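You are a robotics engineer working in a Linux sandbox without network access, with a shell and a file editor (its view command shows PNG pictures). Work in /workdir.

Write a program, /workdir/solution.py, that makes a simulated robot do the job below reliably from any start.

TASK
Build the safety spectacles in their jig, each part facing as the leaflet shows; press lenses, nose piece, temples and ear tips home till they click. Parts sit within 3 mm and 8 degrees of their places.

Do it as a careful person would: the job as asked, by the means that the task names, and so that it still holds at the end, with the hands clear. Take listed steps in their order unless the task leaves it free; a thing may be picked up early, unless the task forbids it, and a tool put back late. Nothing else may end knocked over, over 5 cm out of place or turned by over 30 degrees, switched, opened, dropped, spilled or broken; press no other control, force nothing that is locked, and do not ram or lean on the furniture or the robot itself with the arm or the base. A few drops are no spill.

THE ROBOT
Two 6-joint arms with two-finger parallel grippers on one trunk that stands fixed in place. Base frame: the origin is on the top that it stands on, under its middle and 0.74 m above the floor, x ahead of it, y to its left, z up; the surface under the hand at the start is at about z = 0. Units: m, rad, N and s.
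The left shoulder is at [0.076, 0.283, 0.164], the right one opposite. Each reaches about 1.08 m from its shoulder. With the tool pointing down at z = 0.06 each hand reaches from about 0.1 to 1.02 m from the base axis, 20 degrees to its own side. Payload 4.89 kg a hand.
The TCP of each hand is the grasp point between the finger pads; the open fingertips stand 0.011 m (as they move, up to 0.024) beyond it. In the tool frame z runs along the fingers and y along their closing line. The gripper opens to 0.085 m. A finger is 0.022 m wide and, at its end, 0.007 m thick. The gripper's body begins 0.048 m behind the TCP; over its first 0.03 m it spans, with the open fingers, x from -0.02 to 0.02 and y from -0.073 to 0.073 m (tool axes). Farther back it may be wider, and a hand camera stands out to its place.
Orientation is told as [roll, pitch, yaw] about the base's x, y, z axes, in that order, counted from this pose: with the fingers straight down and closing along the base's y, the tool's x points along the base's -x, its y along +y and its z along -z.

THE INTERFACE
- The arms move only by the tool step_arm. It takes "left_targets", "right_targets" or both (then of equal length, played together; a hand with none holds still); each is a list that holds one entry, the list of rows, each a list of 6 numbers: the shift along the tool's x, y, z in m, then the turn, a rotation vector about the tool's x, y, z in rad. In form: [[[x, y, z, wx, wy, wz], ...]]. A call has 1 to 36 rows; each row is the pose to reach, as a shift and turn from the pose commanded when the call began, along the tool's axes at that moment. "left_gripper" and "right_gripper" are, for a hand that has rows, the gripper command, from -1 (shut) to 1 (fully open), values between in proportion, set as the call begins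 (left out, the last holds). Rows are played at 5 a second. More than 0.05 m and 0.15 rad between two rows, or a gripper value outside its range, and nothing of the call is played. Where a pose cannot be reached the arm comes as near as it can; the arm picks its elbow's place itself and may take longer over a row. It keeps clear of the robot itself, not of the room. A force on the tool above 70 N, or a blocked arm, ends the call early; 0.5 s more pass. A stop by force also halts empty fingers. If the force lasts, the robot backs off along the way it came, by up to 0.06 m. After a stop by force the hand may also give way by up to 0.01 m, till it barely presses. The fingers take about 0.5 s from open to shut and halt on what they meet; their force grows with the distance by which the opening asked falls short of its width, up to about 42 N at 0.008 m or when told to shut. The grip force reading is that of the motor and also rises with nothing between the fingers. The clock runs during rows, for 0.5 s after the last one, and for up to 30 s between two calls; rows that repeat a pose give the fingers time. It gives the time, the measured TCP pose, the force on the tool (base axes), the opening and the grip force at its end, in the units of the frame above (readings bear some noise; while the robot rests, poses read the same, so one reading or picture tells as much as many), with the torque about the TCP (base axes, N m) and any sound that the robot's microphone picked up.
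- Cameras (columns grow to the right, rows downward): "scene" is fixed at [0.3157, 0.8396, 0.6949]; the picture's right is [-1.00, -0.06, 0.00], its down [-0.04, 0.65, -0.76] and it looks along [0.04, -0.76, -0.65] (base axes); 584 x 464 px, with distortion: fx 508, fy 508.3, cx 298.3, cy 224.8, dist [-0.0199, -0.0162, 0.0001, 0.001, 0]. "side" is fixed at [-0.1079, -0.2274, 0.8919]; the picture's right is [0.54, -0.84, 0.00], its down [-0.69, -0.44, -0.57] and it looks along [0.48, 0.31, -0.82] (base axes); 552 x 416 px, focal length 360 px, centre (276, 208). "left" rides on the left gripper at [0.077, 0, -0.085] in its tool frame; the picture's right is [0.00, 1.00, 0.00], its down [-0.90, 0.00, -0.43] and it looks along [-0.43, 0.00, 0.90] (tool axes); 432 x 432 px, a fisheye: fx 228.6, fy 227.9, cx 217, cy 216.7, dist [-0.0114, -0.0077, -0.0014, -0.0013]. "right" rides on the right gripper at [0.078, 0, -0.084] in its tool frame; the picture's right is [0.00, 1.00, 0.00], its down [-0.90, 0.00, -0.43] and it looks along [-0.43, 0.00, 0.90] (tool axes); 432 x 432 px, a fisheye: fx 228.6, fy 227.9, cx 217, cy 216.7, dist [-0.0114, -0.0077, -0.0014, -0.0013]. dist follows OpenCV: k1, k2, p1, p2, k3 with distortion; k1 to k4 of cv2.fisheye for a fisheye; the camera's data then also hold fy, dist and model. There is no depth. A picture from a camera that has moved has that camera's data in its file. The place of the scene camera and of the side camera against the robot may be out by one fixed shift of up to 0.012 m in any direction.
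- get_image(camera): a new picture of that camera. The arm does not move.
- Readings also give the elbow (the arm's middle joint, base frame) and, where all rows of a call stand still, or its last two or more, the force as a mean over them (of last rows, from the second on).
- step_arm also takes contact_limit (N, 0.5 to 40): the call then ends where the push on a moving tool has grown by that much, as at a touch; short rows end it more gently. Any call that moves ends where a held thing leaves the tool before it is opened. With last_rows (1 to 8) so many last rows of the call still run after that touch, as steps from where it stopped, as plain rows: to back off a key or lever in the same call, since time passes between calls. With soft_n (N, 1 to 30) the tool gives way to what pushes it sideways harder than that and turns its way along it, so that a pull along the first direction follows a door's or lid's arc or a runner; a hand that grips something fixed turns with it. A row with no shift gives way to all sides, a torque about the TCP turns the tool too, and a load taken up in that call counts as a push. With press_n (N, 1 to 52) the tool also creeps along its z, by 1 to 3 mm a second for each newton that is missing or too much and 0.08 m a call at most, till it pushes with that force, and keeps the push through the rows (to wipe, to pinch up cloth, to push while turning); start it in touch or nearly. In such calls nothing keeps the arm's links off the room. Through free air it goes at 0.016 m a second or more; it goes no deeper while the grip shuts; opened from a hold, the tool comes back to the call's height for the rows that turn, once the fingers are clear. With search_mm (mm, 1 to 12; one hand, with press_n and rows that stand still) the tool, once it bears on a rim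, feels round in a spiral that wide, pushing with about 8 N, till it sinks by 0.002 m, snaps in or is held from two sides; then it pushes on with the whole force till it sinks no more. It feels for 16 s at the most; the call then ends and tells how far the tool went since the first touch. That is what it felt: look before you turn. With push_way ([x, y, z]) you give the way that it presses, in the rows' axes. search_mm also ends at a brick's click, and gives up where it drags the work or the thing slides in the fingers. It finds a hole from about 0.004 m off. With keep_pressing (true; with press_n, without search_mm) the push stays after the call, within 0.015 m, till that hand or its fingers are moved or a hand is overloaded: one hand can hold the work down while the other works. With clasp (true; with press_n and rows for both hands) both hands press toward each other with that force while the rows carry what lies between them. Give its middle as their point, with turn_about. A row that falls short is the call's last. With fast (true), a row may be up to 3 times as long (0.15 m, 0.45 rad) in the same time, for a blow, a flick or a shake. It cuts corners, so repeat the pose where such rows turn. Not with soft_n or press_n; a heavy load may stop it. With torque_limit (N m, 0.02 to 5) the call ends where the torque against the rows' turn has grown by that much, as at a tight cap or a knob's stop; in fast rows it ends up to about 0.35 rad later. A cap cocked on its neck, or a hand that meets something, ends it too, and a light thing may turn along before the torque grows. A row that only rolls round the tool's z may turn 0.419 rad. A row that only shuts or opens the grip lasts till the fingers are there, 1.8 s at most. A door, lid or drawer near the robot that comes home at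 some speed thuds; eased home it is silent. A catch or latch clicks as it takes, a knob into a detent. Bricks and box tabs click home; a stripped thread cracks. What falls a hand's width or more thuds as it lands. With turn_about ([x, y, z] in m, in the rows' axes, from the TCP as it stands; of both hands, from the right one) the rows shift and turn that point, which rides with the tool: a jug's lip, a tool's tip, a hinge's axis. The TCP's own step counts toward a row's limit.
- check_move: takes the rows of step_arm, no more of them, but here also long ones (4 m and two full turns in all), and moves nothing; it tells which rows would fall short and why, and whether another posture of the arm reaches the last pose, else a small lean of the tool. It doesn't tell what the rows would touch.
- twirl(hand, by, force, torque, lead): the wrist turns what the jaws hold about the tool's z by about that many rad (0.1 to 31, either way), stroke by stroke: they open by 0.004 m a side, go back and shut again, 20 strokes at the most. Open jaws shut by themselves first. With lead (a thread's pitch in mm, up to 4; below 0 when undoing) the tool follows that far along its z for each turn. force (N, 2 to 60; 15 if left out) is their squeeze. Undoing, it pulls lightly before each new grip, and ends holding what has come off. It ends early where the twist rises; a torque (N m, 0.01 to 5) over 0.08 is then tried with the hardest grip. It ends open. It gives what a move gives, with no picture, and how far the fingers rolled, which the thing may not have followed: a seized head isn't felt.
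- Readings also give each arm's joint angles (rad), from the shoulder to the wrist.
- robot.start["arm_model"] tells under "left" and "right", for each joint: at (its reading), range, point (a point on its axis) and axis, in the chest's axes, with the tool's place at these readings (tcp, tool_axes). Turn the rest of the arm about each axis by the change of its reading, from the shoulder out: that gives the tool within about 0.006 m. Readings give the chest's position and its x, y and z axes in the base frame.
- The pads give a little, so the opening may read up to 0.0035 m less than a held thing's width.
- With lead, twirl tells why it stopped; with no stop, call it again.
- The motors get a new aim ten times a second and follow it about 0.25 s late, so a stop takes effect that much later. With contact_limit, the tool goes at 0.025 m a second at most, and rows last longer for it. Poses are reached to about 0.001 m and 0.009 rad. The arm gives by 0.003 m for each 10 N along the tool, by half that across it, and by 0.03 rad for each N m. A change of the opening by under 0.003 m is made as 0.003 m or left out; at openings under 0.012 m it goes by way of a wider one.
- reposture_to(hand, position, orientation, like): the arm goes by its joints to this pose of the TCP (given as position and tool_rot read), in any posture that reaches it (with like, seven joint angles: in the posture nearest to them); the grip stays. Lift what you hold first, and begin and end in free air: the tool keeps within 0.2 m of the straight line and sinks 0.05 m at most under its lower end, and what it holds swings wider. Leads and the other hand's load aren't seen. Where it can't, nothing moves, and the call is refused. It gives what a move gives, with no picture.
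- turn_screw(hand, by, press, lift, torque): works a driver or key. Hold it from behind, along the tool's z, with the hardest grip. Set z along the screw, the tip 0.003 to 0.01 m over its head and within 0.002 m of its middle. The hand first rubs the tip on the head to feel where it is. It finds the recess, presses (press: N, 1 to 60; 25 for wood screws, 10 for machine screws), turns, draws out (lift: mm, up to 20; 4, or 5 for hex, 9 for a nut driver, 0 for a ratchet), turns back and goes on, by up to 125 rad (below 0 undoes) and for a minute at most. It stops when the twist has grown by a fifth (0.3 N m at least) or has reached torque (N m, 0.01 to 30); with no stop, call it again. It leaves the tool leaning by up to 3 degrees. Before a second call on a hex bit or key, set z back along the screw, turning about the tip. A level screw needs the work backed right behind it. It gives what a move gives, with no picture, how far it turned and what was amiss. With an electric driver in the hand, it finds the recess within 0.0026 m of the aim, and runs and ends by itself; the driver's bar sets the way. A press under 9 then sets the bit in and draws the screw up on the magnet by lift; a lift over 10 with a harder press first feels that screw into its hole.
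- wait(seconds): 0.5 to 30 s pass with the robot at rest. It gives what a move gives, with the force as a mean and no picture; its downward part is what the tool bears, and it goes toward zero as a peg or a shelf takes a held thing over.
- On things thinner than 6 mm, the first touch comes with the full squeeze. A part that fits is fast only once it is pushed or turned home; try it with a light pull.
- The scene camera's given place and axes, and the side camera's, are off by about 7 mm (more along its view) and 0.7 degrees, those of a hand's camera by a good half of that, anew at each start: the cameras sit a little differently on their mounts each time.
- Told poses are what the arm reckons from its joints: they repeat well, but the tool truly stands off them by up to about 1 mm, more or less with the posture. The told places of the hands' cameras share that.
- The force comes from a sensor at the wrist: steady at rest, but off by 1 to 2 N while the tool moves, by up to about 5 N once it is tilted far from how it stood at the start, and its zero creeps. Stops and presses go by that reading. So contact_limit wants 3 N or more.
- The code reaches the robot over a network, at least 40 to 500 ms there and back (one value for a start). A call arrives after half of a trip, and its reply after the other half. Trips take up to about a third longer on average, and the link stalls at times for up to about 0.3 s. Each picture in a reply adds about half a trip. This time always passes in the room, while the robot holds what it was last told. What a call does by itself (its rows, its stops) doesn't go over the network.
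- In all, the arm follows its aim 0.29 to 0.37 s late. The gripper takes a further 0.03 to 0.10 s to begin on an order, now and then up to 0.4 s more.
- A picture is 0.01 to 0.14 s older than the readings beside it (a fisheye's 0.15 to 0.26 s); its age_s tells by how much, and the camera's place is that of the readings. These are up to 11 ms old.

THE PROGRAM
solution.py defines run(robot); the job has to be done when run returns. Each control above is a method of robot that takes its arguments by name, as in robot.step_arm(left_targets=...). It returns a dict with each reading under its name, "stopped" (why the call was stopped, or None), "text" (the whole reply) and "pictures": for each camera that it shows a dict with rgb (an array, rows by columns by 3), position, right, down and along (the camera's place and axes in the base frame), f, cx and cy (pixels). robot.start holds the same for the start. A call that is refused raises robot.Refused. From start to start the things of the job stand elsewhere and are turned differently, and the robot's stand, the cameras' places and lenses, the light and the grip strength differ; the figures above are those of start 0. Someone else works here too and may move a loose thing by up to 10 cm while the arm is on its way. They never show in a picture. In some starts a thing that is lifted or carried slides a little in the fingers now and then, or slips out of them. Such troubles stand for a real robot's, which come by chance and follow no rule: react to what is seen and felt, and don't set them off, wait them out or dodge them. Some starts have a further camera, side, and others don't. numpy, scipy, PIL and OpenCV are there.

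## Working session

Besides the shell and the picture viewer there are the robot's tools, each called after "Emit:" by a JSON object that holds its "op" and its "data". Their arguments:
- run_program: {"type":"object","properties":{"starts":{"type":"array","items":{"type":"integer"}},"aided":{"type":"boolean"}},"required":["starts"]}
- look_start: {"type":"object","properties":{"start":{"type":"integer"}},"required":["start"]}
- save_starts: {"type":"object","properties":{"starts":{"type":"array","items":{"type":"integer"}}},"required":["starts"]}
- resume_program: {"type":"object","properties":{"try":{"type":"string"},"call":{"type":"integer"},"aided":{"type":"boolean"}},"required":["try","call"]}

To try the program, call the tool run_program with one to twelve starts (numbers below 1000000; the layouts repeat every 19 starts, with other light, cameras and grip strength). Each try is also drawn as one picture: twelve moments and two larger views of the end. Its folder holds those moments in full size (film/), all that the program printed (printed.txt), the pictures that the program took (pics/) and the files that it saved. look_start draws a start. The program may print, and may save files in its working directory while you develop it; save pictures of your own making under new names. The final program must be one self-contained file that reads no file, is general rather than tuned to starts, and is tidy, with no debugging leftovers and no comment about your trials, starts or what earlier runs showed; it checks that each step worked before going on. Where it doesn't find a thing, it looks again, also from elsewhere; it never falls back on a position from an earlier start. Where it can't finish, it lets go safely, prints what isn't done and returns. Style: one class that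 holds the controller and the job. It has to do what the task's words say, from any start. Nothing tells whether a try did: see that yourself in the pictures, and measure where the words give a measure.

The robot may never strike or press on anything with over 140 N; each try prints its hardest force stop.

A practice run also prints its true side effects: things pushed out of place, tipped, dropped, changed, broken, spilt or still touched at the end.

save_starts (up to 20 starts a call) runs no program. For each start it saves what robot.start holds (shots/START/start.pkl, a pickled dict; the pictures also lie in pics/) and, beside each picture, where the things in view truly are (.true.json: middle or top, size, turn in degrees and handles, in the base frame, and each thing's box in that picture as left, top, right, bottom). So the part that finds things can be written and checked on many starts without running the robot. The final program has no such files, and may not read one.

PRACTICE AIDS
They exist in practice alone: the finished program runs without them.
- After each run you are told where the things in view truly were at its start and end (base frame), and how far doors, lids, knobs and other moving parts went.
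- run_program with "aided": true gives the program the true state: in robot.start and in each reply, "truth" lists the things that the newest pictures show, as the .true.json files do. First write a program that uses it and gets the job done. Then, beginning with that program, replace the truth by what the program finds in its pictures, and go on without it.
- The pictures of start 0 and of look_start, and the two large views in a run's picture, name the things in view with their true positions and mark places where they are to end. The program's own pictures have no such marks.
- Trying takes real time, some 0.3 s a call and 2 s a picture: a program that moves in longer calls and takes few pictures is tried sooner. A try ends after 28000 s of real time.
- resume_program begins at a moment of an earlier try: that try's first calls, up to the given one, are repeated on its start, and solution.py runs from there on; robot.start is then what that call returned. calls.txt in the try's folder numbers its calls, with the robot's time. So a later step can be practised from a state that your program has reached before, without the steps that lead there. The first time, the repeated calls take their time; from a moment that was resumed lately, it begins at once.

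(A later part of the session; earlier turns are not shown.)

```bash
cd /workdir; grep -n "def examine" src/40_robot.py; sed -n '365,700p' src/40_robot.py
```

```text
386:    def examine(self, hand, part):
        def inside(T):
            return ((T[:2, 3] > low[:2]) & (T[:2, 3] < high[:2])).all()

        standing = [apply(T, skin(kind)[::4]) for T in sockets if inside(T)]
        likely = [lump for lump in lumps(views, colour, low, (*high[:2], TALLEST[kind]), step, boxes)
                  if np.ptp(lump, axis=0).max() < 0.05 + np.ptp(skin(kind), axis=0).max()
                  and (kind == "temple" or self.supported(kind, lump))
                  and all(norm((lump.mean(0) - arm.base)[:2]) > 0.1 for arm in self.arms.values())]
        found = [recognise(kind, lump, step, views, boxes, stands) for lump in likely[:16] + standing]
        if kind == "side shield":
            found += [find_sleeve(views, temple.pose, self.screens(skipped, temple))
                      for temple in self.all_of("temple", built=True) if inside(temple.pose)
                      and all(gap(temple.pose, other.pose)[0] > 0.01 for other in self.all_of(kind, built=True))]
        return distinct(kind, [(score, T) for score, T in found
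                               if score > 0.3 and self.supported(kind, apply(T, skin(kind)))])

    def supported(self, kind, points):
        """Whether a part's points reach down to the table or a fixture, or else hang on a temple."""
        temples = [box for temple in self.all_of("temple") for box in solids(temple.pose, BULK["temple"])]
        return points[:, 2].min() < 0.048 or kind != "temple" and within(points, temples, 0.006).any()

    def examine(self, hand, part):
        """Measures a loose part in close views, which it returns."""
        kind, middle, views = part.kind, centre(part.kind, part.pose), []
        face = part.pose[:3, 0] if kind in ("side shield", "temple", "ear tip") else None
        reach, distance = (0.075, 0.17) if kind == "temple" else (0.05, 0.13)
        for count in (3, 2):
            views += self.look_round(hand, part, count, views, face, distance)
            found = self.search(kind, views, (*(middle[:2] - reach), 0.001), middle + reach, 0.0025, part)
            found = [(score - 4 * norm(centre(kind, T) - middle), score, T) for score, T in found if score > 0.55]
            if found:
                _, part.score, part.pose = max(found, key=lambda one: one[0])
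                self.refine(part, views)
                return views
        self.forget(part)
        self.mirages.append((kind, middle))
        raise RuntimeError(f"the {kind} is not where it was seen")

    def refine(self, part, views):
        """Fits a loose part's pose closely to views.

        One that is all but level is taken to rest on its support, and one in the holder to share its heading.
        """
        kind, T = part.kind, part.pose
        middle, (angle, rest) = pose(centre(kind, T)), rest_angle(kind, T)
        lean, swivel = (0.3 if angle < 5 else 4), 4
        if angle < 5:
            T = middle @ twist([0, 0, 0, *np.cross(T[:3, :3] @ RESTS[kind][rest][2, :3], (0, 0, 1))]) @ inverse(middle) @ T
            for socket in self.sockets(kind):
                off = (heading(socket) - heading(T) + 90) % 180 - 90
                if gap(socket, T)[0] < 0.012 and abs(off) < 12:
                    T, swivel = T @ turn("z", off), 0.2
        part.pose = fit(SHAPES[kind], COLOURS[kind], T, views, freedom(T, (2, 2, 2, lean, lean, swivel), middle),
                        self.screens(part), (4, 3, 2, 2)).pose

    def fit_frame(self, views):
        """Fits the frame and its temples, which have a little play in the jig, to views."""
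        T, temples = in_jig(self.frame.pose), self.all_of("temple", built=True)
        shape = SHAPES["frame"] + [apply(temple.seat, piece) for temple in temples for piece in SHAPES["temple"]]
        lean = 0.3 if temples else 0.1
        found = fit(shape, "striped", T, views, freedom(T, (1.5, 1.5, 0.7, lean, lean, 0.7)),
                    self.screens(self.frame, self.jig, *temples), (6, 4, 2, 2))
        self.note("frame", found, self.frame)
        if found.count > 100 and found.support < 0.07:
            raise RuntimeError("the frame is not where it was")
        return found.pose

    # ------------------------------------------------------------ choosing a grip

    def passable(self, space, T, opening, height):
        """Whether a hand can come straight down to T from a height."""
        balls = hand_balls(opening)
        return all(self.room(space, shift(z=z) @ T, balls) > 0.0004
                   for z in np.linspace(0, height, int(height / 0.02) + 2))

    def choose_grip(self, part, ends, height, spaces, options, start=None):
        """The best hand and grip of the options to take a part from start and lower it from a height to an end."""
        start = part.pose if start is None else start

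        def cost(option):
            grip, roll, spare, end = option
            return (grip.cost + roll / 900 - 100 * spare + gap(start, end)[1] / 900 + 5 * (end - ends[0])[2, 3]
                    + sum(((180 - tilt(T @ grip.tool)) / 40) ** 2 for T in (start, end)))

        failures = {}
        for option in sorted(itertools.product(options, (0, 180), (2 * SPARE, SPARE), ends), key=cost):
            grip, roll, spare, end = option
            tool, short = grip.tool @ turn("z", roll), (end - ends[0])[2, 3]
            for space in spaces:
                key = space.hand, grip.group, roll, spare, id(end)
                if failures.get(key, 0) < 3:
                    if (self.passable(space, start @ tool, grip.width + spare, APPROACH[part.kind])
                            and self.passable(space, end @ tool, grip.width + SPARE, height - short)):
                        return SimpleNamespace(hand=space.hand, part=part, tool=tool, width=grip.width, end=end,
                                               short=short, opening=grip.width + spare, cost=cost(option),
                                               building=True)
                    failures[key] = failures.get(key, 0) + 1
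        return None

    def table_poses(self, part, goal, rest):
        """Poses on free spots of the table in which a part could rest on its way to the goal."""
        kind, size = part.kind, np.ptp(skin(part.kind), axis=0).max()
        around = packed(TRUNK + self.clutter + self.boxes(part))
        spots = [spot for spot in lattice((0.18, -0.34, 0.03), (0.46, 0.34, 0.03), 0.04).reshape(-1, 3)
                 if clearance(np.array([[*spot, 0.01 + size / 2]]), around) > 0.03]
        spots.sort(key=lambda spot: norm(2 * spot - goal[:3, 3] - part.pose[:3, 3])
                   - 4 * clearance(np.array([[*spot[:2], 0.1, 0.09]]), around))
        for spot, yaw in itertools.product(spots[:15:3], (0, 45, -45, 90, -90, 135, -135, 180)):
            T = turn("z", heading(goal) + yaw) @ rest
            T[:3, 3] = (spot - centre(kind, T)) * [1, 1, 0]
            yield shift(z=-apply(T, skin(kind))[:, 2].min()) @ T

    def plan(self, part, goal, hands):
        """A grip that takes a part to its goal or, failing that, to a better place to take it from."""
        kind, height = part.kind, RIM[part.kind] + 0.03
        spaces = [self.space(hand, part, other_at=self.parking(OTHER[hand], part)) for hand in hands]
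        pack, goal = spaces[0].pack, shift(z=CATCH[kind] * (kind == "lens")) @ goal
        builders = roomy(kind, goal, [grip for grip in grips(kind) if grip.builds], pack)
        ends = [goal] + {"lens": [goal @ turn("z", 180)], "side shield": [shift(z=0.04) @ goal]}.get(kind, [])
        direct = self.choose_grip(part, ends, height, spaces, roomy(kind, part.pose, builders, pack))
        if direct:
            return direct
        takers, rests = roomy(kind, part.pose, grips(kind), pack), RESTS[kind][kind not in STANDING:]
        swivel = turn("z", self.random.uniform(-90, 90))
        detours = [(rest, True) for rest in rests] + [
            (swivel @ rest, False) for rest in sorted(rests, key=lambda rest: -rest[2, 2])]
        for rest, last in detours:
            for T in self.table_poses(part, goal, rest):
                now, later = roomy(kind, T, takers, pack), roomy(kind, T, builders, pack)
                if not now or last and not later:
                    break
                first = self.choose_grip(part, [T], 0.03, spaces, now)
                if first and (not last or self.choose_grip(part, ends, height, spaces, later, T)):
                    first.building = False
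                    return first
        return None

    def confirm(self, plan):
        """Whether the hand has a way, which the robot permits, to both ends of a plan."""
        self.set_fingers(plan.hand, plan.opening)
        space = self.space(plan.hand, plan.part)
        for T, opening in ((plan.part.pose @ plan.tool, plan.opening), (plan.end @ plan.tool, plan.width + SPARE)):
            if self.route(space, T, hand_balls(opening)) is None:
                self.refused.append((plan.hand, T))
                return False
        return True

    # ------------------------------------------------------------ handling

    def pick(self, plan, views):
        """Grips a part, after a last look from just above it."""
        hand, part = plan.hand, plan.part
        height = APPROACH[part.kind]
        self.travel(hand, shift(z=height) @ part.pose @ plan.tool)
        view, before = self.look(hand), part.pose
        there = fit(SHAPES[part.kind], COLOURS[part.kind], before, [view], freedom(before, (1.5, 1.5, 0.5, 1, 1, 2)),
                    self.screens(part), (4, 2))
        self.note("there", there, part)
        if there.count > 20 and there.support < (0.15 if part.kind == "side shield" else 0.35):
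            self.forget(part)
            raise RuntimeError(f"the {part.kind} has moved")
        self.refine(part, views + [view])
        target = part.pose @ plan.tool
        plan.idle = self.force(hand)
        self.descend(hand, target, height - 0.005)
        if self.feel(hand, shift(z=0.002) @ target, 0.004) or self.feel(hand, target, 0.001):
            if self.height_over(hand, target) > 0.002:
                self.rise(hand, height)
                raise RuntimeError(f"the fingers met something by the {part.kind}")
        self.set_fingers(hand, 0.0)
        width = self.reading[hand + "_width"]
        self.note("grip", width=width, height=self.height_over(hand, target))
        if abs(width - plan.width) > min(0.003, 0.5 * plan.width):
            self.set_fingers(hand, plan.opening)
            self.rise(hand, height)
            raise RuntimeError(f"the grip on the {part.kind} missed")
        plan.tool, plan.origin = centred(part.kind, inverse(part.pose) @ self.tool(hand), plan.width), part.pose
        self.held = plan

    def lift(self):
        """Lifts the gripped part; if it sticks or the fingers slide up it, it is lowered again and let go."""
        plan = self.held
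        hand, part, start = plan.hand, plan.part, self.aims[plan.hand]
        self.rise(hand, 0.035, 0.006)
        part.pose = self.tool(hand) @ inverse(plan.tool)
        view, down = self.look(hand), -self.tool(hand)[2, [0, 2]]
        steady = self.fit_held(view, (2, 3))
        behind = self.fit_held(view, (3, 3), [(*(down * way), 0) for way in (14, 21, 28, 35)])
        self.note("lifted", steady, part)
        self.note("behind", behind, part)
        stuck = plan.idle - self.force(hand) > 2.7
        if stuck or behind.support > max(0.5, steady.support + 0.15):
            self.feel(hand, start, 0.002, 10 if stuck else 4)
            self.let_go(APPROACH[part.kind])
            raise RuntimeError(f"the {part.kind} did not come along freely")

    def shoves(self, part):
        """Ways to push a part toward open ground with the shut fingers, best first: hand, start pose and step."""
        points = apply(part.pose, skin(part.kind))
        middle, around = points.mean(0), packed(TRUNK + self.clutter + self.boxes(part))

        def openness(step):
            return clearance(np.pad(points[::5] + step, ((0, 0), (0, 1))), around)

        def cost(step):
            outside = np.maximum(np.abs((middle + step)[:2] - (0.33, 0)) - (0.12, 0.28), 0)
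            return 0.1 * norm(step) + 0.5 * norm(outside) - min(openness(step), 0.03)

        least, own = min(openness(0), 0.002) - 0.002, packed(solids(part.pose, BULK[part.kind]))
        steps = [apply(turn("z", yaw), (length, 0, 0)) for yaw in range(0, 360, 10) for length in (0.025, 0.05, 0.08)]
        steps = [step for step in steps if all(openness(share * step) > least for share in np.arange(1, 9) / 8)]
        spaces = [self.space(hand, part, other_at=self.parking(OTHER[hand], part))
                  for hand in sorted(HANDS, key=lambda hand: norm(self.arms[hand].base - middle))]
        for lean, step, level, yaw in itertools.product((0, -25, 25), sorted(steps, key=cost)[:30],
                                                        (points[:, 2].min() + 0.002, middle[2]), (90, -90, 0, 180)):
            way = step / norm(step)
            start = hand_pose((*middle[:2], level + 0.011 * np.sin(np.radians(abs(lean)))),
                              np.degrees(np.arctan2(way[1], way[0])) + yaw, lean) @ shift(z=-finger_reach(0.0))
            while min(clearance(carry(shift(z=z) @ start, finger_balls(0.0)), own) for z in (0, 0.015, 0.03)) < 0.003:
                start = shift(*-0.002 * way) @ start
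            for space in spaces:
                if all(self.passable(space, shift(*share * step) @ start, 0.0, 0.04) for share in (0, 1, 0.7, 0.35)):
                    yield space.hand, start, step

    def shove(self, part):
        """Pushes a part that cannot be gripped out into the open; tells whether there was a way."""
        for hand, start, step in itertools.islice(self.shoves(part), 4):
            self.park(OTHER[hand], part)
            self.set_fingers(hand, 0.0)
            if self.travel(hand, shift(z=0.04) @ start, required=False):
                self.note("shove", x=step[0], y=step[1])
                if not self.feel(hand, shift(z=0.005) @ start, 0.005) and not self.feel(hand, start, 0.001):
                    self.feel(hand, shift(*step) @ start, 0.005)
                    part.pose = shift(*(self.tool(hand) - start)[:2, 3]) @ part.pose
                    self.line(hand, shift(*-0.003 * step / norm(step)) @ self.aims[hand])
                self.rise(hand, 0.04)
                return True
        return False

    def let_go(self, height):
        """Opens the fingers a little and leaves straight up."""
        plan, self.held = self.held, None
        plan.part.pose = self.tool(plan.hand) @ inverse(plan.tool)
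        self.set_fingers(plan.hand, plan.width + SPARE)
        self.rise(plan.hand, height)

    def set_down(self, T):
        """Lowers the held part onto the place T and lets go of it; an upright rod goes back into its holder."""
        plan = self.held
        hand, kind, target = plan.hand, plan.part.kind, T @ plan.tool
        upright = kind not in STANDING and tilt(T) < 20
        self.travel(hand, shift(z=0.045 if upright else 0.03) @ target)
        if not (upright and any(height < 0.02 for height in self.peck(target, 0.024) if kind == "temple")):
            self.feel(hand, shift(z=0.005) @ target, 0.005)
        self.feel(hand, shift(z=-0.007) @ target, 0.001)
        self.let_go(APPROACH[kind])

    def seat_pose(self, kind, seat):
        """Where a part belongs: shields and tips follow the temple that they go on."""
        if kind in ("side shield", "ear tip"):
            temple = min(self.all_of("temple", built=True), key=lambda one: norm((one.seat - seat)[:2, 3]))
            return temple.pose @ inverse(temple.nominal) @ seat
        return self.frame.pose @ seat

    def fit_held(self, view, spread, starts=((0, 0, 0),)):
        """Fits the held part to a view, letting it slide and swivel between the pads."""
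        plan = self.held
        kind, pads = plan.part.kind, self.tool(plan.hand) @ shift(z=finger_reach(plan.width) - 0.004)
        akin = [thing for thing in self.all_of(kind) if thing is not plan.part]
        views, results = [without(view, COLOURS[kind], (), akin)], []
        for x, z, angle in starts:
            T = pads @ shift(x * MM, 0, z * MM) @ turn("y", angle) @ inverse(pads) @ plan.part.pose
            ways = freedom(T, (spread[0], 0.5, spread[0], 0.2, spread[1], 0.2), pads)
            results.append(fit(SHAPES[kind], COLOURS[kind], T, views, ways, self.screens(plan.part), (6, 4, 2, 2)))
        return max(results, key=lambda found: (2 * found.support - 1) * found.count)

    def line_up(self, seat):
        """Brings the held part over its seat and measures both; gives the tool's goal."""
        plan = self.held
        hand, part = plan.hand, plan.part
        self.travel(hand, shift(z=RIM[part.kind] + 0.028) @ self.seat_pose(part.kind, seat) @ plan.tool)
        part.pose = self.tool(hand) @ inverse(plan.tool)
        view = self.look(hand)
        self.place_frame(self.fit_frame([view]))
        steady = self.fit_held(view, (0.15, 0.15) if part.kind == "lens" else (0.5, 0.4))
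        slid = self.fit_held(view, (3, 5), itertools.product((0, -4, 4), (0, 4), (0, -7, 7)))
        self.note("held", steady, part)
        self.note("slid", slid, part)
        found = slid if slid.support > steady.support + 0.15 else steady
        if found.support > 0.4:
            plan.tool = inverse(found.pose) @ self.tool(hand)
        return self.seat_pose(part.kind, seat) @ plan.tool

    def height_over(self, hand, goal):
        return self.tool(hand)[2, 3] - goal[2, 3]

    def press(self, hand, travel):
        """Pushes down harder and harder till a click is heard, then takes the push off again by feel."""
        start, idle = self.aims[hand], self.force(hand)

        def push():
            return self.force(hand) - idle

        depth = travel + 0.004
        while not self.snapped and depth < travel + 0.03 and push() < 50:
            deeper = shift(z=-depth) @ start
            if not self.play(hand, straight(self.aims[hand], deeper, 0.002) + [deeper]):
                break
            depth += min(0.003, (55 - push()) * 0.0003)
        self.note("press", push=push(), sunk=self.height_over(hand, start))
        for _ in range(5):
            if push() > 3:
                self.play(hand, [shift(z=0.00025 * push()) @ self.aims[hand]] * 2)
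        self.aims[hand] = self.tool(hand)

    def press_on_top(self, hand, part):
        """Presses a part that lies in its seat with the shut fingers, held as upright as there is room for."""
        top, space = apply(part.pose, (0, 0, skin(part.kind)[:, 2].max())), self.space(hand, part)
        yaw = np.degrees(np.arctan2(-self.aims[hand][0, 1], self.aims[hand][1, 1]))
        self.set_fingers(hand, 0.0)
        for lean, swivel in itertools.product((0, 10, -10, 20, -20), (0, 45, -45, 90, -90, 180)):
            target = hand_pose(top, yaw + swivel, lean) @ shift(z=-finger_reach(0.0))
            above = shift(z=0.012) @ target
            if self.passable(space, shift(z=0.002) @ target, 0.0, 0.03) and self.travel(hand, above, required=False):
                for _ in range(3):
                    self.feel(hand, shift(z=-0.004) @ target, 0.001)
                    self.press(hand, CATCH[part.kind])
                    self.line(hand, above, 0.008)
                    if self.snapped:
                        break
                return self.rise(hand, 0.03)

    def peck(self, goal, rim):
        """Lowers the held part on one spot after another round goal; yields the height at which it stops."""
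        hand = self.held.hand
        along = goal[:3, 1] * [1, 1, 0] / norm(goal[:2, 1])
```

```bash
cd /workdir; sed -n '700,900p' src/40_robot.py; cat dev/wrap.py; cat dev/build.sh; cat dev/lib.py
```

```text
        along = goal[:3, 1] * [1, 1, 0] / norm(goal[:2, 1])
        self.descend(hand, goal, rim + 0.015)
        self.feel(hand, shift(z=rim + 0.004) @ goal, 0.004)
        for number, (u, v) in enumerate(PECKS):
            spot = shift(*(u * np.cross(along, (0, 0, 1)) + v * along) * MM) @ goal
            if number:
                above = shift(z=max(self.height_over(hand, goal), rim) + 0.004) @ spot
                self.play(hand, straight(self.aims[hand], shift(z=(above - self.aims[hand])[2, 3]) @ self.aims[hand],
                                         0.003) + [above] * 2)
            self.feel(hand, shift(z=rim - 0.012) @ spot, 0.001)
            self.note("peck", u=u * MM, v=v * MM, height=self.height_over(hand, goal))
            yield self.height_over(hand, goal)

    def insert(self, seat):
        """Finds the mouth of its seat with the held part, by sight and by touch, and takes it home."""
        hand, kind = self.held.hand, self.held.part.kind
        goal, highest, pushes = self.line_up(seat), 0.0, 0
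        mouth = shift(*self.frame.pose[:3, 1] * 0.0026 * (kind == "side shield")) @ goal
        for height in self.peck(mouth, RIM[kind]):
            if self.snapped or height < max(INSIDE[kind], highest - 0.003) and pushes < 3:
                pushes += 1
                if self.push_in(goal):
                    return self.finish(seat)
            highest = max(highest, height)
        self.rise(hand, 0.02, 0.003)
        raise RuntimeError(f"the {kind} does not go in")

    def push_in(self, goal):
        """Takes the held part on from the mouth of its seat, and tells whether the fingers may let go."""
        plan = self.held
        hand, kind = plan.hand, plan.part.kind
        if kind == "side shield":
            if not any(self.feel(hand, shift(z=height) @ goal, 0.005, 10) for height in (0.075, plan.short + 0.005)
                       if self.height_over(hand, goal) > height):
                self.feel(hand, shift(z=plan.short - 0.002) @ goal, 0.001, 6)
            self.note("slide", height=self.height_over(hand, goal))
            return self.height_over(hand, goal) < RIM[kind] - 0.015
        if kind not in STANDING:
            self.press(hand, CATCH[kind])
        return self.snapped or kind in STANDING or kind == "ear tip" and self.height_over(hand, goal) < 0.007

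    def finish(self, seat):
        """Lets go of the part in its seat, presses it if it has not clicked yet, and checks that it sits there."""
        hand, part = self.held.hand, self.held.part
        self.let_go({"lens": 0.015, "temple": 0.065}.get(part.kind, 0.045))
        part.pose = self.seat_pose(part.kind, seat)
        if part.kind in ("lens", "nose piece") and not self.snapped:
            self.press_on_top(hand, part)
        if part.kind == "side shield":
            self.examine(hand, part)
            self.note("shield", SimpleNamespace(pose=part.pose, support=part.score, count=0),
                      SimpleNamespace(kind=part.kind, pose=self.seat_pose(part.kind, seat)))
            if not self.in_mouth(part, seat, 0.0045):
                raise RuntimeError("the side shield is not down on its temple")
        elif not self.snapped:
            raise RuntimeError(f"the {part.kind} did not click")
        self.count_in(hand, part, seat)

    def in_mouth(self, part, seat, height):
        """Whether a part lies in line with its seat and at most a height over it."""
        off = inverse(self.seat_pose(part.kind, seat)) @ part.pose
        return norm(off[:2, 3]) < 0.004 and off[2, 3] < height and gap(off, np.eye(4))[1] < 15

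    def count_in(self, hand, part, seat):
        """Takes a part as built in. A temple is measured, for the parts that go on it."""
        part.pose = self.seat_pose(part.kind, seat)
        part.nominal, part.seat = seat, inverse(self.frame.pose) @ part.pose
        if part.kind == "temple":
            views = self.look_round(hand, part, 2, (), part.pose[:3, 0], 0.17)
            self.place_frame(self.fit_frame(views))
            found = fit(SHAPES["temple"], "striped", part.pose, views,
                        freedom(part.pose, (0.2, 0.2, 0.3, 0.5, 0.5, 0.5)), self.screens(part), (5, 3, 2))
            self.note("temple", found, part)
            part.pose, part.seat = found.pose, inverse(self.frame.pose) @ found.pose

    def note(self, *what, **more):
        pass

    # ------------------------------------------------------------ the job

    def choose_part(self, kind, seat):
        """The loose part for a seat: the one that leaves the shorter way for its twin."""
        seats = [self.frame.pose @ other for step, other in self.steps_left() if step == kind]
        loose = self.all_of(kind, built=False)
        if not loose:
            raise RuntimeError(f"no {kind} is to be seen")
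        return min(loose, key=lambda part: norm((part.pose - seats[0])[:3, 3]) - norm((part.pose - seats[-1])[:3, 3])
                   + (part.score < 0.6) - self.in_mouth(part, seat, RIM[kind]))

    def do_step(self, kind, seat):
        """Builds one part in, by way of other places on the table if it lies awkwardly."""
        self.snapped, self.refused = False, []
        part, looker, views = self.choose_part(kind, seat), None, []
        for _ in range(16):
            goal = self.seat_pose(kind, seat)
            hands = sorted(HANDS, key=lambda hand: norm(self.arms[hand].base - (part.pose + goal)[:3, 3] / 2)
                           - (hand == looker))
            plan = self.plan(part, goal, hands)
            hand = plan.hand if plan else hands[0]
            if hand != looker:
                self.park(OTHER[hand], part)
                looker, views = hand, self.examine(hand, part)
                if kind == "side shield" and self.in_mouth(part, seat, 0.0045):
                    return self.count_in(hand, part, seat)
            elif plan is None:
                if not self.shove(part):
                    break
                looker = None
            elif self.confirm(plan):
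                self.note("plan", plan, part)
                waiting = plan.building and self.in_mouth(part, seat, RIM[kind] - 0.003)
                self.pick(plan, views)
                if waiting and self.push_in(goal @ plan.tool):
                    return self.finish(seat)
                self.lift()
                if plan.building:
                    return self.insert(seat if gap(plan.end, goal)[1] < 90 else seat @ turn("z", 180))
                self.set_down(plan.end)
                looker = None
        raise RuntimeError(f"no grip takes the {kind} to its seat")

    def put_back(self):
        """Puts a held part back where it came from or, failing that, down where it is."""
        try:
            self.set_down(self.held.origin)
        except RuntimeError:
            if self.held:
                self.feel(self.held.hand, shift(z=-0.3) @ self.aims[self.held.hand], 0.004)
                self.let_go(0.05)

    def clear_away(self):
        """Empties both hands and takes them out of the way."""
        if self.held:
            self.put_back()
        for hand in sorted(HANDS, key=lambda hand: -self.aims[hand][2, 3]):
            if gap(self.aims[hand], PARKED[hand])[0] > 0.02 and not self.travel(hand, PARKED[hand], required=False):
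                self.feel(hand, shift(z=np.clip(0.25 - self.aims[hand][2, 3], 0.01, 0.1)) @ self.aims[hand], 0.005, 10)
                self.park(hand)

    def steps_left(self):
        return STEPS[len(self.all_of(*HOLDS, built=True)):]

    def build(self):
        """Does the leaflet's steps in their order, and takes stock of the table again after any trouble."""
        troubles, known, stale = 0, False, False
        while troubles < PATIENCE and self.steps_left():
            kind, seat = self.steps_left()[0]
            try:
                if not known:
                    self.get_bearings()
                elif stale:
                    self.clear_away()
                    self.take_stock(self.overview())
                known, stale = True, False
                self.do_step(kind, seat)
            except (RuntimeError, ValueError, self.robot.Refused) as trouble:
                self.note("trouble", trouble)
                print(f"{kind}: {trouble}")
                troubles, stale = troubles + 1, True
        try:
            self.clear_away()
        except (RuntimeError, self.robot.Refused) as trouble:
            print(f"the hands are not parked: {trouble}")
        left = [kind for kind, _ in self.steps_left()]
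        print("not done: " + ", ".join(left) if left else "the spectacles are built")


def run(robot):
    SpectacleBuilder(robot).build()


# ======== development wrapper: logging only
import pickle, time, traceback
_NM={'safety lens':'lens','safety frame temple':'temple','safety frame front':'frame','temple holder':'holder'}
_F=open('notes.txt','w')
def _say(*a): print(*a,file=_F,flush=True)
class _Spy:
    rel=None; seen={}
    def __init__(s,robot): s.r=robot; s.start=robot.start; s.log=[]; s.truth=[]; s.n=0; s.b=None; s.Refused=robot.Refused; s.t=0; s.events=[]
    def __getattr__(s,name):
        def call(**kw):
            was=kw
            if name=='step_arm': kw=_meddle(s,kw)
            r=getattr(s.r,name)(**kw)
            if kw is not was: r=dict(r,stopped='the held thing left the tool')
            s.n+=1; s.t=r.get('time',s.t)
            e=dict(n=s.n,call=name,kw=kw,read={k:v for k,v in r.items() if k not in('pictures','arm_model')})
            if name=='get_image':
                p=dict(r['pictures'][kw['camera']]); p['rgb']=cv2.imencode('.jpg',p['rgb'],[cv2.IMWRITE_JPEG_QUALITY,98,cv2.IMWRITE_JPEG_SAMPLING_FACTOR,cv2.IMWRITE_JPEG_SAMPLING_FACTOR_444])[1]; e['pic']=p; s.truth=r.get('truth') or []
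                b=s.b; e['things']=[dict(vars(t)) for t in b.things]; e['mounts']=dict(b.mounts); e['clutter']=b.clutter; e['where']=[f.name for f in traceback.extract_stack()][-6:-1]
                e['held']=b.held and dict(kind=b.held.part.kind,tool=b.held.tool,hand=b.held.hand,width=b.held.width,index=[t is b.held.part for t in b.things].index(True))
            elif name=='check_move':
                if 'every row' not in r['text']: _say('   ?',s.n,r['text'][:170])
            else:
                ex=[l[:140] for l in r['text'].split('\n') if not l.startswith(('head pan','left_','right_','chest','time','left joints','right joints')) and 'changed by as much' not in l and l!='heard: snap' and 'stops so far' not in l]
                if ex: _say('   !',s.n,ex)
                s.watch(r)
            s.log.append(e); return r
        return call
    def watch(s,r):
        b=s.b; tr=[x for x in r.get('truth') or [] if 'centre' in x]; mine=None
        if b.held:
            h=b.held.hand; T=pose(r[h+'_position'],Rotation.from_euler('xyz',r[h+'_tool_rot']).as_matrix())@DOWN
            P=T@inverse(b.held.tool); m=centre(b.held.part.kind,P)
            c=[x for x in tr if _NM.get(x['name'],x['name'])==b.held.part.kind]
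            if c:
                mine=min(c,key=lambda x:norm(x['centre']-m)); rel=apply(inverse(T),mine['centre'])*1000
                if s.rel is not None and norm(rel-s.rel)>2: _say('   SLID',s.n,b.held.part.kind,np.round(rel-s.rel,1).tolist(),'y%d t%d'%((heading(P)-mine['yaw']+180)%360-180,tilt(P)-mine['tilt']),'w %.1f'%(r[h+'_width']*1000)); s.rel=rel; s.events.append('slid%d'%s.n)
                if s.rel is None: s.rel=rel
        else: s.rel=None
        now={}
        for x in tr: now.setdefault(x['name'],[]).append(x['centre'])
            old=s.seen.get(k)
            if old and len(old)==len(v) and not(b.held and _NM.get(k,k)==b.held.part.kind):
                for c in v:
                    d=min(norm(np.subtract(c,o)) for o in old)
                    if d>0.0035: _say('   MOVED',s.n,k,'by %d to'%(d*1000),np.round(np.array(c)*1000).astype(int).tolist()); s.events.append('moved%d'%s.n)
        s.seen=now
_DROPS=[]
def _meddle(spy,kw):
    b=spy.b
    if not(b and b.held and b.held.part.kind in _DROPS and {'line_up','travel'}<={f.name for f in traceback.extract_stack()}): return kw
    _DROPS.remove(b.held.part.kind); h=b.held.hand; rows=kw[h+'_targets'][0]; n=1+int(len(rows)*np.random.default_rng(int(spy.t*100)).random())
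    spy.r.step_arm(**{h+'_targets':[rows[:n]]}); spy.r.step_arm(**{h+'_targets':[[[0.]*6]*3],h+'_gripper':2*(b.held.width+.012)/WIDEST-1}); spy.n+=2
    spy.log+=[dict(spy.log[-1],n=spy.n-k) for k in (1,0)]; _say('   DROP TEST',spy.n)
    return {h+'_targets':[[[0.]*6]*3],h+'_gripper':-1}
def _err(spy,t):
    c=[x for x in spy.truth if _NM.get(x['name'],x['name'])==t.kind]
    if not c or t.kind not in HOLDS: return ''
    m=centre(t.kind,t.pose)-t.pose[:3,2]*(.003 if t.kind=='temple' else 0); x=min(c,key=lambda x:norm(x['centre']-m))
    return 'err %s y%d t%d'%(np.round((m-x['centre'])*1000,1).tolist(),round((heading(t.pose)-x['yaw']+180)%360-180),round(tilt(t.pose)-x['tilt']))
def _note(self,tag,a=None,part=None,**more):
    spy=self.robot; o=' '.join('%s %.1f'%(k,v if k=='push' else v*1000) for k,v in more.items())
    if tag=='plan': o='%s %s lean %d/%d w %.1f open %.0f cost %.1f score %.2f %s %s'%(part.kind,a.hand,180-tilt(part.pose@a.tool),180-tilt(a.end@a.tool),a.width*1000,a.opening*1000,a.cost,part.score,'' if a.building else 'VIA TABLE',_err(spy,part))
    elif tag=='trouble': o='#### '+str(a)
    elif a is not None: o='sup %.2f n %d moved %s %s'%(a.support,a.count,np.round(between(part.pose,a.pose)*1000,1).tolist(),_err(spy,SimpleNamespace(kind=part.kind,pose=a.pose)))
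    _say(' ' if tag!='plan' else '',spy.n,tag,o,'snap' if tag=='press' and self.snapped else '')
SpectacleBuilder.note=_note
_stock=SpectacleBuilder.take_stock
def _take(self,views):
    _stock(self,views); spy=self.robot; keep=spy.truth; spy.truth=[x for e in [e for e in spy.log if 'pic' in e][-8:] for x in e['read'].get('truth') or []][::-1]
    _say(spy.n,'stock',' | '.join('%s %.2f %s'%(t.kind[:4],t.score,_err(spy,t)[4:] or np.round(t.pose[:2,3]*1000).tolist()) for t in self.things if t.seat is None and t.kind in HOLDS),'clutter',len(self.clutter)); spy.truth=keep
SpectacleBuilder.take_stock=_take
PATIENCE=5
def run(robot):
    spy=_Spy(robot); t0=time.time(); c0=time.process_time()
    try:
        spy.b=SpectacleBuilder(spy); spy.b.build()
    except Exception: print(traceback.format_exc()[-700:])
    pickle.dump(spy.log,open('log.pkl','wb'))
    print('END built %d calls %d sim %d real %d cpu %d'%(sum(t.seat is not None for t in spy.b.things),spy.n,spy.t,time.time()-t0,time.process_time()-c0),' '.join(spy.events[:6]))
#!/bin/bash
cd /workdir; cat src/*.py > solution.py; [ "$1" = final ] || cat dev/wrap.py >> solution.py; python -c "import ast;ast.parse(open('solution.py').read())"; wc -l solution.py
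import glob as _g
for _f in sorted(_g.glob('/workdir/src/*.py')): exec(compile(open(_f).read(),_f,'exec'))
from show import load
from mont import mont
from cam import View
def mkview(pic):
    R=np.array([pic['right'],pic['down'],pic['along']],float).T; u,_,vt=np.linalg.svd(R)
    op=np.zeros(pic['rgb'].shape[:2],np.float32); cv2.circle(op,(int(pic['cx']),int(pic['cy'])),int(pic['f']*1.02),1,-1)
    return SimpleNamespace(rgb=pic['rgb'].astype(np.float32),told=pose(pic['position'],u@vt),focal=np.array([pic['f'],pic['fy']]),centre=np.array([pic['cx'],pic['cy']]),dist=np.array(pic['dist']),open=op)
def draw(view,shape,T,sc=4,pad=15,col=(0,255,255)):
    i,j,s,n=outline(view,shape,T); C=np.concatenate(shape); uv=pixels(view,apply(T,C[i]+s*(C[j]-C[i])))
    lo=np.clip(uv.min(0)-pad,0,9999).astype(int); hi=(uv.max(0)+pad).astype(int)
    im=cv2.resize(np.clip(view.rgb[lo[1]:hi[1],lo[0]:hi[0],::-1],0,255).astype(np.uint8),None,fx=sc,fy=sc,interpolation=cv2.INTER_CUBIC)
    for p in uv: cv2.circle(im,tuple(np.rint((p-lo+0.5)*sc-0.5).astype(int)),1,col,-1)
    return im
def shapefit(views,likes,build,x0,sig,reaches=(8,5,3,2,2,2)):
    """build(x)-> shape, list of camera-from-object poses"""
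    x0=np.array(x0,float); x=x0.copy(); sig=np.array(sig,float)
    for reach in reaches:
        shape,Ts=build(x); C=np.concatenate(shape); obs=[]
        for v,l,T in zip(views,likes,Ts):
            i,j,s,n=outline(v,shape,T); uv=pixels(v,apply(T,C[i]+s*(C[j]-C[i]))); o,w,_=find_edges(v,l,uv,n,reach)
            obs.append((i,j,s,n,uv+o[:,None]*n,w))
        def res(x):
            shape,Ts=build(x); C=np.concatenate(shape)
            return np.concatenate([((pixels(v,apply(T,C[i]+s*(C[j]-C[i])))-t)*n).sum(1) for v,T,(i,j,s,n,t,w) in zip(views,Ts,obs)])
        W=np.concatenate([o[5] for o in obs]); r=res(x)
        J=np.array([(res(x+e)-r)/0.01 for e in np.diag(sig*0.01)]).T; dz=np.zeros(len(x))
        for _ in range(5):
            w=W/(1+((r+J@dz)/(0.25*reach))**2)
            H=J.T@(J*w[:,None])+np.eye(len(x)); dz=-np.linalg.solve(H,J.T@(w*r)+(x-x0)/sig)
        x=x+dz*sig
    r=res(x); print('median px',np.median(np.abs(r[W>0.3])),'n',(W>0.3).sum(),'of',len(W))
    return x,np.sqrt(np.diag(np.linalg.inv(H)))*sig
import pickle,time,sys,re
ARM=eval(re.search(r'^ARM= (.*)$',open('/workdir/dev/base2.py').read(),re.M).group(1))
ARMS={h:arm_build(ARM[h],np.array([0,0,.164])) for h in HANDS}
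TRUNKB=link_balls([(np.array([0,0,0.]),np.array([0,0,.04]),.05),(np.array([-.07,0,.085]),np.array([.045,0,.085]),.033),(np.array([0,0,.1]),np.array([-.13,0,.7]),.022)])
def oldview(l):
    b=[TRUNKB]
    for h in HANDS:
        b+=[link_balls(posture(ARMS[h],l['tool'][h]).links),carry(l['tool'][h],hand_balls(l['read'][h+'_width']))]
    v=make_view(l['pic'],np.concatenate(b)); v.hand=l['cam']; v.name=l['name']; return v
def alltruth(L):
    T={}
    for l in L:
        for t in l['truth'] or []: T[(t['name'],tuple(t.get('centre',())))]=t
    return [T[k] for k in sorted(T)]
def overlay(v,extra=None):
    im=v.rgb[:,:,::-1].copy(); im[v.open<0.5]=im[v.open<0.5]*0.6+[100,0,100]; return np.clip(im,0,255).astype(np.uint8)
def P3(T): return np.round(T[:3,3]*1000,1).tolist(),round(heading(T),1),round(tilt(T),1)
def rlog(run):
    import glob
    L=pickle.load(open((glob.glob('/workdir/runs/%s/log.pkl'%run) or glob.glob('/workdir/runs/%s*/log.pkl'%run))[0],'rb')); last={}
    for e in L:
        if 'left_position' in e['read']: last=e['read']
        else: e['read']=dict(last,**e['read'])
    return L
_GR={}
def builder(e):
    """an offline builder in the state of a logged picture"""
    start=dict(e['read']); start['arm_model']=ARM; start['chest position']=[0.0001,0,.164]
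    b=SpectacleBuilder(SimpleNamespace(start=start))
    b.things=[SimpleNamespace(**t) for t in e['things']]; b.mounts=dict(e['mounts']); b.clutter=e['clutter']
    b.frame=([t for t in b.things if t.kind=='frame']+[None])[0]
    b.jig=([t for t in b.things if t.kind=='jig']+[None])[0]; b.robot.check_move=lambda **k:{'text':''}
    if e.get('held') and 'index' in e['held']: b.held=SimpleNamespace(**e['held'],part=b.things[e['held']['index']])
    for h in HANDS: b.openings[h]=min(start[h+'_width'],WIDEST)
    return b
def logview(e,b=None):
    b0=builder_light(e); p=dict(e['pic']); p['rgb']=cv2.imdecode(p['rgb'],1)
    v=make_view(p,b0); v.hand=e['kw']['camera']; v.n=e['n']
    if b: b.settle([v])
    else: seat_view(v,e['mounts'][v.hand])
    return v
def toolof(read,h): return pose(read[h+'_position'],Rotation.from_euler('xyz',read[h+'_tool_rot']).as_matrix())@DOWN
def builder_light(e):
    b=[TRUNK_BALLS]
    for h in HANDS:
        T=toolof(e['read'],h); hb=carry(T,hand_balls(e['read'][h+'_width'])); b+=[link_balls(posture(ARMS[h],T).links),hb[hb[:,3]>.005] if e.get('held') and e['held']['hand']==h else hb]
    return np.concatenate(b)
NM={'safety lens':'lens','safety frame temple':'temple','safety frame front':'frame','temple holder':'holder'}
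def truepose(t):
    k=NM.get(t['name'],t['name']); T=turn('z',t['yaw'])
    if k=='nose piece' and t['tilt']==15: T=T@turn('x',15)
    T[:3,3]=np.array(t['centre'])-centre(k,T)+([0,0,.003] if k=='temple' else 0); return T
_rlog=rlog
def rlog(run):
    L=_rlog(run); return [dict(n=0,call='',kw={},read=L[0]['read']) for _ in range(L[0]['n']-1)]+L
```

```bash
cd /workdir/dev; for f in nt.sh sc.py sv.py d8.py d7.py ex.py exa.py resume.py; do echo "== $f"; cat $f; done; ls -la ../runs/026_start22; nproc; free -m
```

```text
== nt.sh
#!/bin/bash
# nt.sh RUN [from] [to]: short notes
awk -v a=${2:-0} -v b=${3:-99999} '{n=($1 ~ /^[0-9]+$/)?$1:$2; if(n+0>=a && n+0<=b) print}' /workdir/runs/$1/notes.txt | grep -v -E "\['head pan[^']*'\]| there | calib | slid | grip | frame sup 0.[3-9]| temple sup" | cut -c1-${W:-170}
== sc.py
"""sc.py RUN a b [name]: calls a..b"""
from lib import *
L=rlog(sys.argv[1])
for e in L[int(sys.argv[2])-1:int(sys.argv[3])]:
    r=e['read']; kw=e['kw']
    if 'pic' in e: print(e['n'],'pic',kw['camera'],e['where'][-3:]); continue
    h='left' if 'left_targets' in kw else 'right'; rows=kw.get(h+'_targets',[[]])[0]
    tr=[(np.round(np.array(t['centre'])*1000).astype(int).tolist(),t['yaw'],t['tilt']) for t in r.get('truth') or [] if len(sys.argv)>4 and sys.argv[4] in t['name']]
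    print(e['n'],'%.0fs'%r['time'],h[0],len(rows),{k:v for k,v in kw.items() if k in('contact_limit','press_n','soft_n')} or '',np.round(np.array(r[h+'_position'])*1000,1).tolist(),'F',r[h+'_contact_force'],'w %.1f'%(r[h+'_width']*1000),(r['stopped'] or '')[:40],'SNAP' if 'snap' in r['text'] else '',tr or '')
== sv.py
"""sv.py RUN n1 n2 ... : logged pictures with the believed things drawn on"""
from lib import *
L=rlog(sys.argv[1]); ims=[]; sc=float(__import__('os').environ.get('SC',1.5))
for n in map(int,sys.argv[2:]):
    e=[x for x in L if 'pic' in x and x['n']<=n][-1]; v=logview(e)
    im=cv2.resize(np.clip(v.rgb[:,:,::-1],0,255).astype(np.uint8),None,fx=sc,fy=sc,interpolation=cv2.INTER_CUBIC)
    if not __import__('os').environ.get('RAW'):
      for c in cv2.findContours(v.open.astype(np.uint8),cv2.RETR_LIST,cv2.CHAIN_APPROX_NONE)[0]: cv2.polylines(im,[(c*sc).astype(int)],True,(200,0,200),1)
      for t in e['things']:
        if t['kind'] in('leaflet','jig'): continue
        T=inverse(v.camera)@t['pose']
        if T[2,3]<0.03: continue
        try: i,j,s,_=outline(v,SHAPES[t['kind']],T,3)
        except Exception: continue
        C=np.concatenate(SHAPES[t['kind']])
        for p in pixels(v,apply(T,C[i]+s*(C[j]-C[i]))): cv2.circle(im,tuple(np.rint((p+.5)*sc-.5).astype(int)),0,(0,255,255),-1)
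    cv2.putText(im,'%d %s %s'%(e['n'],v.hand,e['where'][-2]),(5,18),0,.55,(255,255,255),1); ims.append(im)
mont(ims,'../v/a.png',min(len(ims),3 if sc<1.3 else 2))
== d8.py
"""d8.py kind RUN:n ...: crop round the believed part in one logged picture, with its outline, and the colour map"""
from lib import *
ims=[]; kind=sys.argv[1]; S=300
for a in sys.argv[2:]:
    run,n,*R=a.split(':'); e=rlog(run)[int(n)-1]; b=builder(e); v=logview(e,b)
    if b.held and b.held.part.kind==kind: P=b.tool(b.held.hand)@inverse(b.held.tool)
    else: P=min(b.all_of(kind),key=lambda p:norm(centre(kind,p.pose)-b.tool(v.hand)[:3,3])).pose
    c=centre(kind,P); q=apply(inverse(v.camera),c); u=pixels(v,q); r=int(228*(float(R[0])/1000 if R else .6*np.ptp(skin(kind),axis=0).max()+.01)/norm(q)); sc=S/(2*r)
    g=lambda im:np.clip(cv2.resize(cv2.getRectSubPix(im.astype(np.float32).copy(),(2*r,2*r),tuple(u)),(S,S),interpolation=cv2.INTER_CUBIC),0,255).astype(np.uint8)
    im=g(v.rgb[:,:,::-1]); m=g(np.dstack([v.maps[COLOURS[kind]]*255]*3)*(.5+.5*v.open[...,None]))
    T=inverse(v.camera)@P; i,j,s,_=outline(v,SHAPES[kind],T,3); C=np.concatenate(SHAPES[kind])
    for p in pixels(v,apply(T,C[i]+s*(C[j]-C[i]))): cv2.circle(m,tuple(np.rint((p-u)*sc+S/2).astype(int)),1,(0,0,255),-1)
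    cv2.putText(im,'%s %d'%(run[9:],e['n']),(2,14),0,.5,(0,255,255)); ims.append(np.vstack([im,m]))
mont(ims,'../v/a.png',5)
== d7.py
"""d7.py RUN x y z [radius]: the 6 nearest logged views of a place"""
from lib import *
ims=[]; S=300
for a in sys.argv[1:]:
  run,*xyz=a.split(':'); L=rlog(run); c=np.array(xyz[:3],float)/1000; R=float((xyz+[60])[3])/1000
  es=sorted([e for e in L if 'pic' in e],key=lambda e:norm(np.array(e['pic']['position'])-c)+.1*norm(np.cross(e['pic']['along'],(c-e['pic']['position'])/norm(c-e['pic']['position']))))[:5]
  for e in es:
    v=logview(e); q=apply(inverse(v.camera),c); u=pixels(v,q); r=int(228*R/norm(q))
    im=np.clip(cv2.resize(cv2.getRectSubPix(v.rgb[:,:,::-1].copy(),(2*r,2*r),tuple(u)),(S,S),interpolation=cv2.INTER_CUBIC),0,255).astype(np.uint8)
    cv2.putText(im,'%s %d'%(run[9:],e['n']),(2,14),0,.5,(0,255,255)); ims.append(im)
mont(ims,'../v/a.png',5)
== ex.py
"""ex.py RUN:a:b ...: redo an examine offline, with its lumps"""
from lib import *
import os,lib
kind=os.environ.get('K','side shield'); ims=[]
for a in sys.argv[1:]:
    run,n0,n1=a.split(':'); L=rlog(run); E=[x for x in L if 'pic' in x and int(n0)<=x['n']<=int(n1) and 'examine' in x['where']]
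    b=builder(E[0]); views=[logview(e,b) for e in E]; v=views[0]
    part=min(b.all_of(kind,built=False),key=lambda t:norm(pixels(v,apply(inverse(v.camera),centre(kind,t.pose)))-v.centre))
    mid=centre(kind,part.pose); tr=min([t for e in E for t in e['read']['truth'] if NM.get(t['name'],t['name'])==kind],key=lambda t:norm(t['centre']-mid))
    print(a,[e['n'] for e in E],'believed',np.round(mid*1000),'true',tr['centre'],tr['yaw'],tr['tilt'])
    rec=recognise
    def spy(kind,lump,step,views,boxes,stands):
        s,T=rec(kind,lump,step,views,boxes,stands)
        print('   lump',len(lump),np.round(lump.min(0)*1000),np.round(lump.max(0)*1000),'score %.2f'%s,T is not None and (np.round((centre(kind,T)-tr['centre'])*1000,1),P3(T)[1:])); return s,T
    lib.recognise=spy
    for vs in ([views[:3],views[:5]] if len(views)>3 else [views]):
        t0=time.time(); f=b.search(kind,vs,(*(mid[:2]-.05),.001),mid+.05,.0025,part); print('  ->',[round(s,2) for s,_ in f],'%.1fs'%(time.time()-t0))
    lib.recognise=rec
    if f:
        T=f[0][1]
        ims+=[cv2.resize(draw(v,SHAPES[kind],inverse(v.camera)@T,4,20),(260,260)) for v in views[:5]]
if ims: mont(ims,'../v/a.png',5)
== exa.py
"""exa.py kind [RUN...]: redo all logged examines offline"""
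from lib import *
import glob,os
from multiprocessing import Pool
kind=sys.argv[1]
def one(run):
    L=rlog(run); groups=[]; last=None; out=[]
    for e in L:
        if 'pic' in e:
            if 'examine' in e['where'] and e['read'].get('truth'):
                b=builder(e); v=logview(e)
                ps=[t for t in b.things if t.kind in HOLDS and t.seat is None]
                if not ps: continue
                def off(t):
                    q=apply(inverse(v.camera),centre(t.kind,t.pose)); return np.arccos(q[2]/norm(q))
                t=min(ps,key=off); key=(t.kind,t.pose.tobytes(),e['kw']['camera'])
                if key!=last: groups.append((t.kind,t.pose,[]))
                groups[-1][2].append(e); last=key
            else: last=None
    for k,T0,E in groups:
        if k!=kind or len(E)<2: continue
        b=builder(E[0]); views=[logview(e,b) for e in E]; part=[t for t in b.things if np.array_equal(t.pose,T0) and t.kind==k][0]
        trs=[t for e in E for t in e['read']['truth'] if NM.get(t['name'],t['name'])==kind]; mid=centre(kind,T0)
        if not trs: continue
        tr=min(trs,key=lambda t:norm(t['centre']-mid))
        if norm(tr['centre']-mid)>.05: continue
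        feed=[views[:3],views[3:5]]; used=[]
        def lr(*a,**k): used.append(1); return feed.pop(0) if feed else []
        b.look_round=lr; t0=time.time()
        try:
            b.examine(views[0].hand,part); d=(centre(kind,part.pose)-(part.pose[:3,2]*.003 if kind=='temple' else 0)-tr['centre'])*1000
            y=(heading(part.pose)-tr['yaw']+180)%360-180; tl=tilt(part.pose)-tr['tilt']
            if kind=='lens': y=(y+90)%180-90
            bad=norm(d)>3 or abs(tl)>4 or (abs(y)>4 and tr['tilt']<60)
            o='%s s%.2f r%d d%s y%d t%d'%('BAD' if bad else 'ok ',part.score,len(used),np.round(d,1).tolist(),y,tl)
        except RuntimeError: o='LOST'
        out.append('%s:%d:%d (z%d t%d) %s %.0fs'%(run,E[0]['n'],E[-1]['n'],tr['centre'][2]*1000,tr['tilt'],o,time.time()-t0))
    return out
if __name__=='__main__':
    runs=sys.argv[2:] or [os.path.basename(os.path.dirname(f)) for f in sorted(glob.glob('/workdir/runs/02[3-9]*/log.pkl'))]
    with Pool(2) as p: R=sum(p.map(one,runs,1),[])
    print('\n'.join(r for r in R if ' ok ' not in r or os.environ.get('ALL'))); print(len(R),'ok',sum(' ok ' in r for r in R),'one round',sum(' r1 ' in r for r in R))
== resume.py
"""resume.py RUN CALL [extra.py]: solution.py that goes on from that call of a logged try (hands empty)"""
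from lib import *
import base64,zlib,os
L=rlog(sys.argv[1]); n=int(sys.argv[2])
e=[x for x in L if 'pic' in x and x['n']>n]; e=e[0] if e else [x for x in L if 'pic' in x][-1]
st=dict(things=e['things'],mounts=e['mounts'],clutter=e['clutter'],arm=ARM)
os.system('/workdir/dev/build.sh')
s=open('/workdir/solution.py').read()
s=s.replace('troubles, known, stale = 0, False, False','troubles, known, stale = 0, True, True')
s+='''
import base64,zlib
_ST=pickle.loads(zlib.decompress(base64.b64decode(%r)))
_init=SpectacleBuilder.__init__
def _resumed(self,robot):
    robot.start=dict(robot.r.wait(seconds=0.5),arm_model=_ST['arm']); robot.n=%d+1; _init(self,robot)
    self.things=[SimpleNamespace(**t) for t in _ST['things']]; self.mounts=_ST['mounts']; self.clutter=_ST['clutter']
    self.frame,self.jig=self.all_of('frame')[0],self.all_of('jig')[0]
    self.openings={h:min(robot.start[h+'_width'],WIDEST) for h in HANDS}
SpectacleBuilder.__init__=_resumed
'''%(base64.b64encode(zlib.compress(pickle.dumps(st))).decode(),n)
if len(sys.argv)>3: s+=open(sys.argv[3]).read()
open('/workdir/solution.py','w').write(s)
print([(t['kind'],t['seat'] is not None) for t in e['things'] if t['kind'] in HOLDS])
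total 16400
drwxr-xr-x  2 agent agent     4096 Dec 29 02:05 .
drwxr-xr-x 63 agent agent     4096 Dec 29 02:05 ..
-rw-r--r--  1 agent agent    15393 Jan  1  1970 calls.txt
-rw-r--r--  1 agent agent  1339925 Jan  1  1970 film.png
-rw-r--r--  1 agent agent 15306719 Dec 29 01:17 log.pkl
-rw-r--r--  1 agent agent    11400 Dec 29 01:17 notes.txt
-rw-r--r--  1 agent agent      284 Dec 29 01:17 printed.txt
-rw-r--r--  1 agent agent   100813 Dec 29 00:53 solution.py
2
               total        used        free      shared  buff/cache   available
Mem:            3984         318        3294          13         594        3666
Swap:              0           0           0
```

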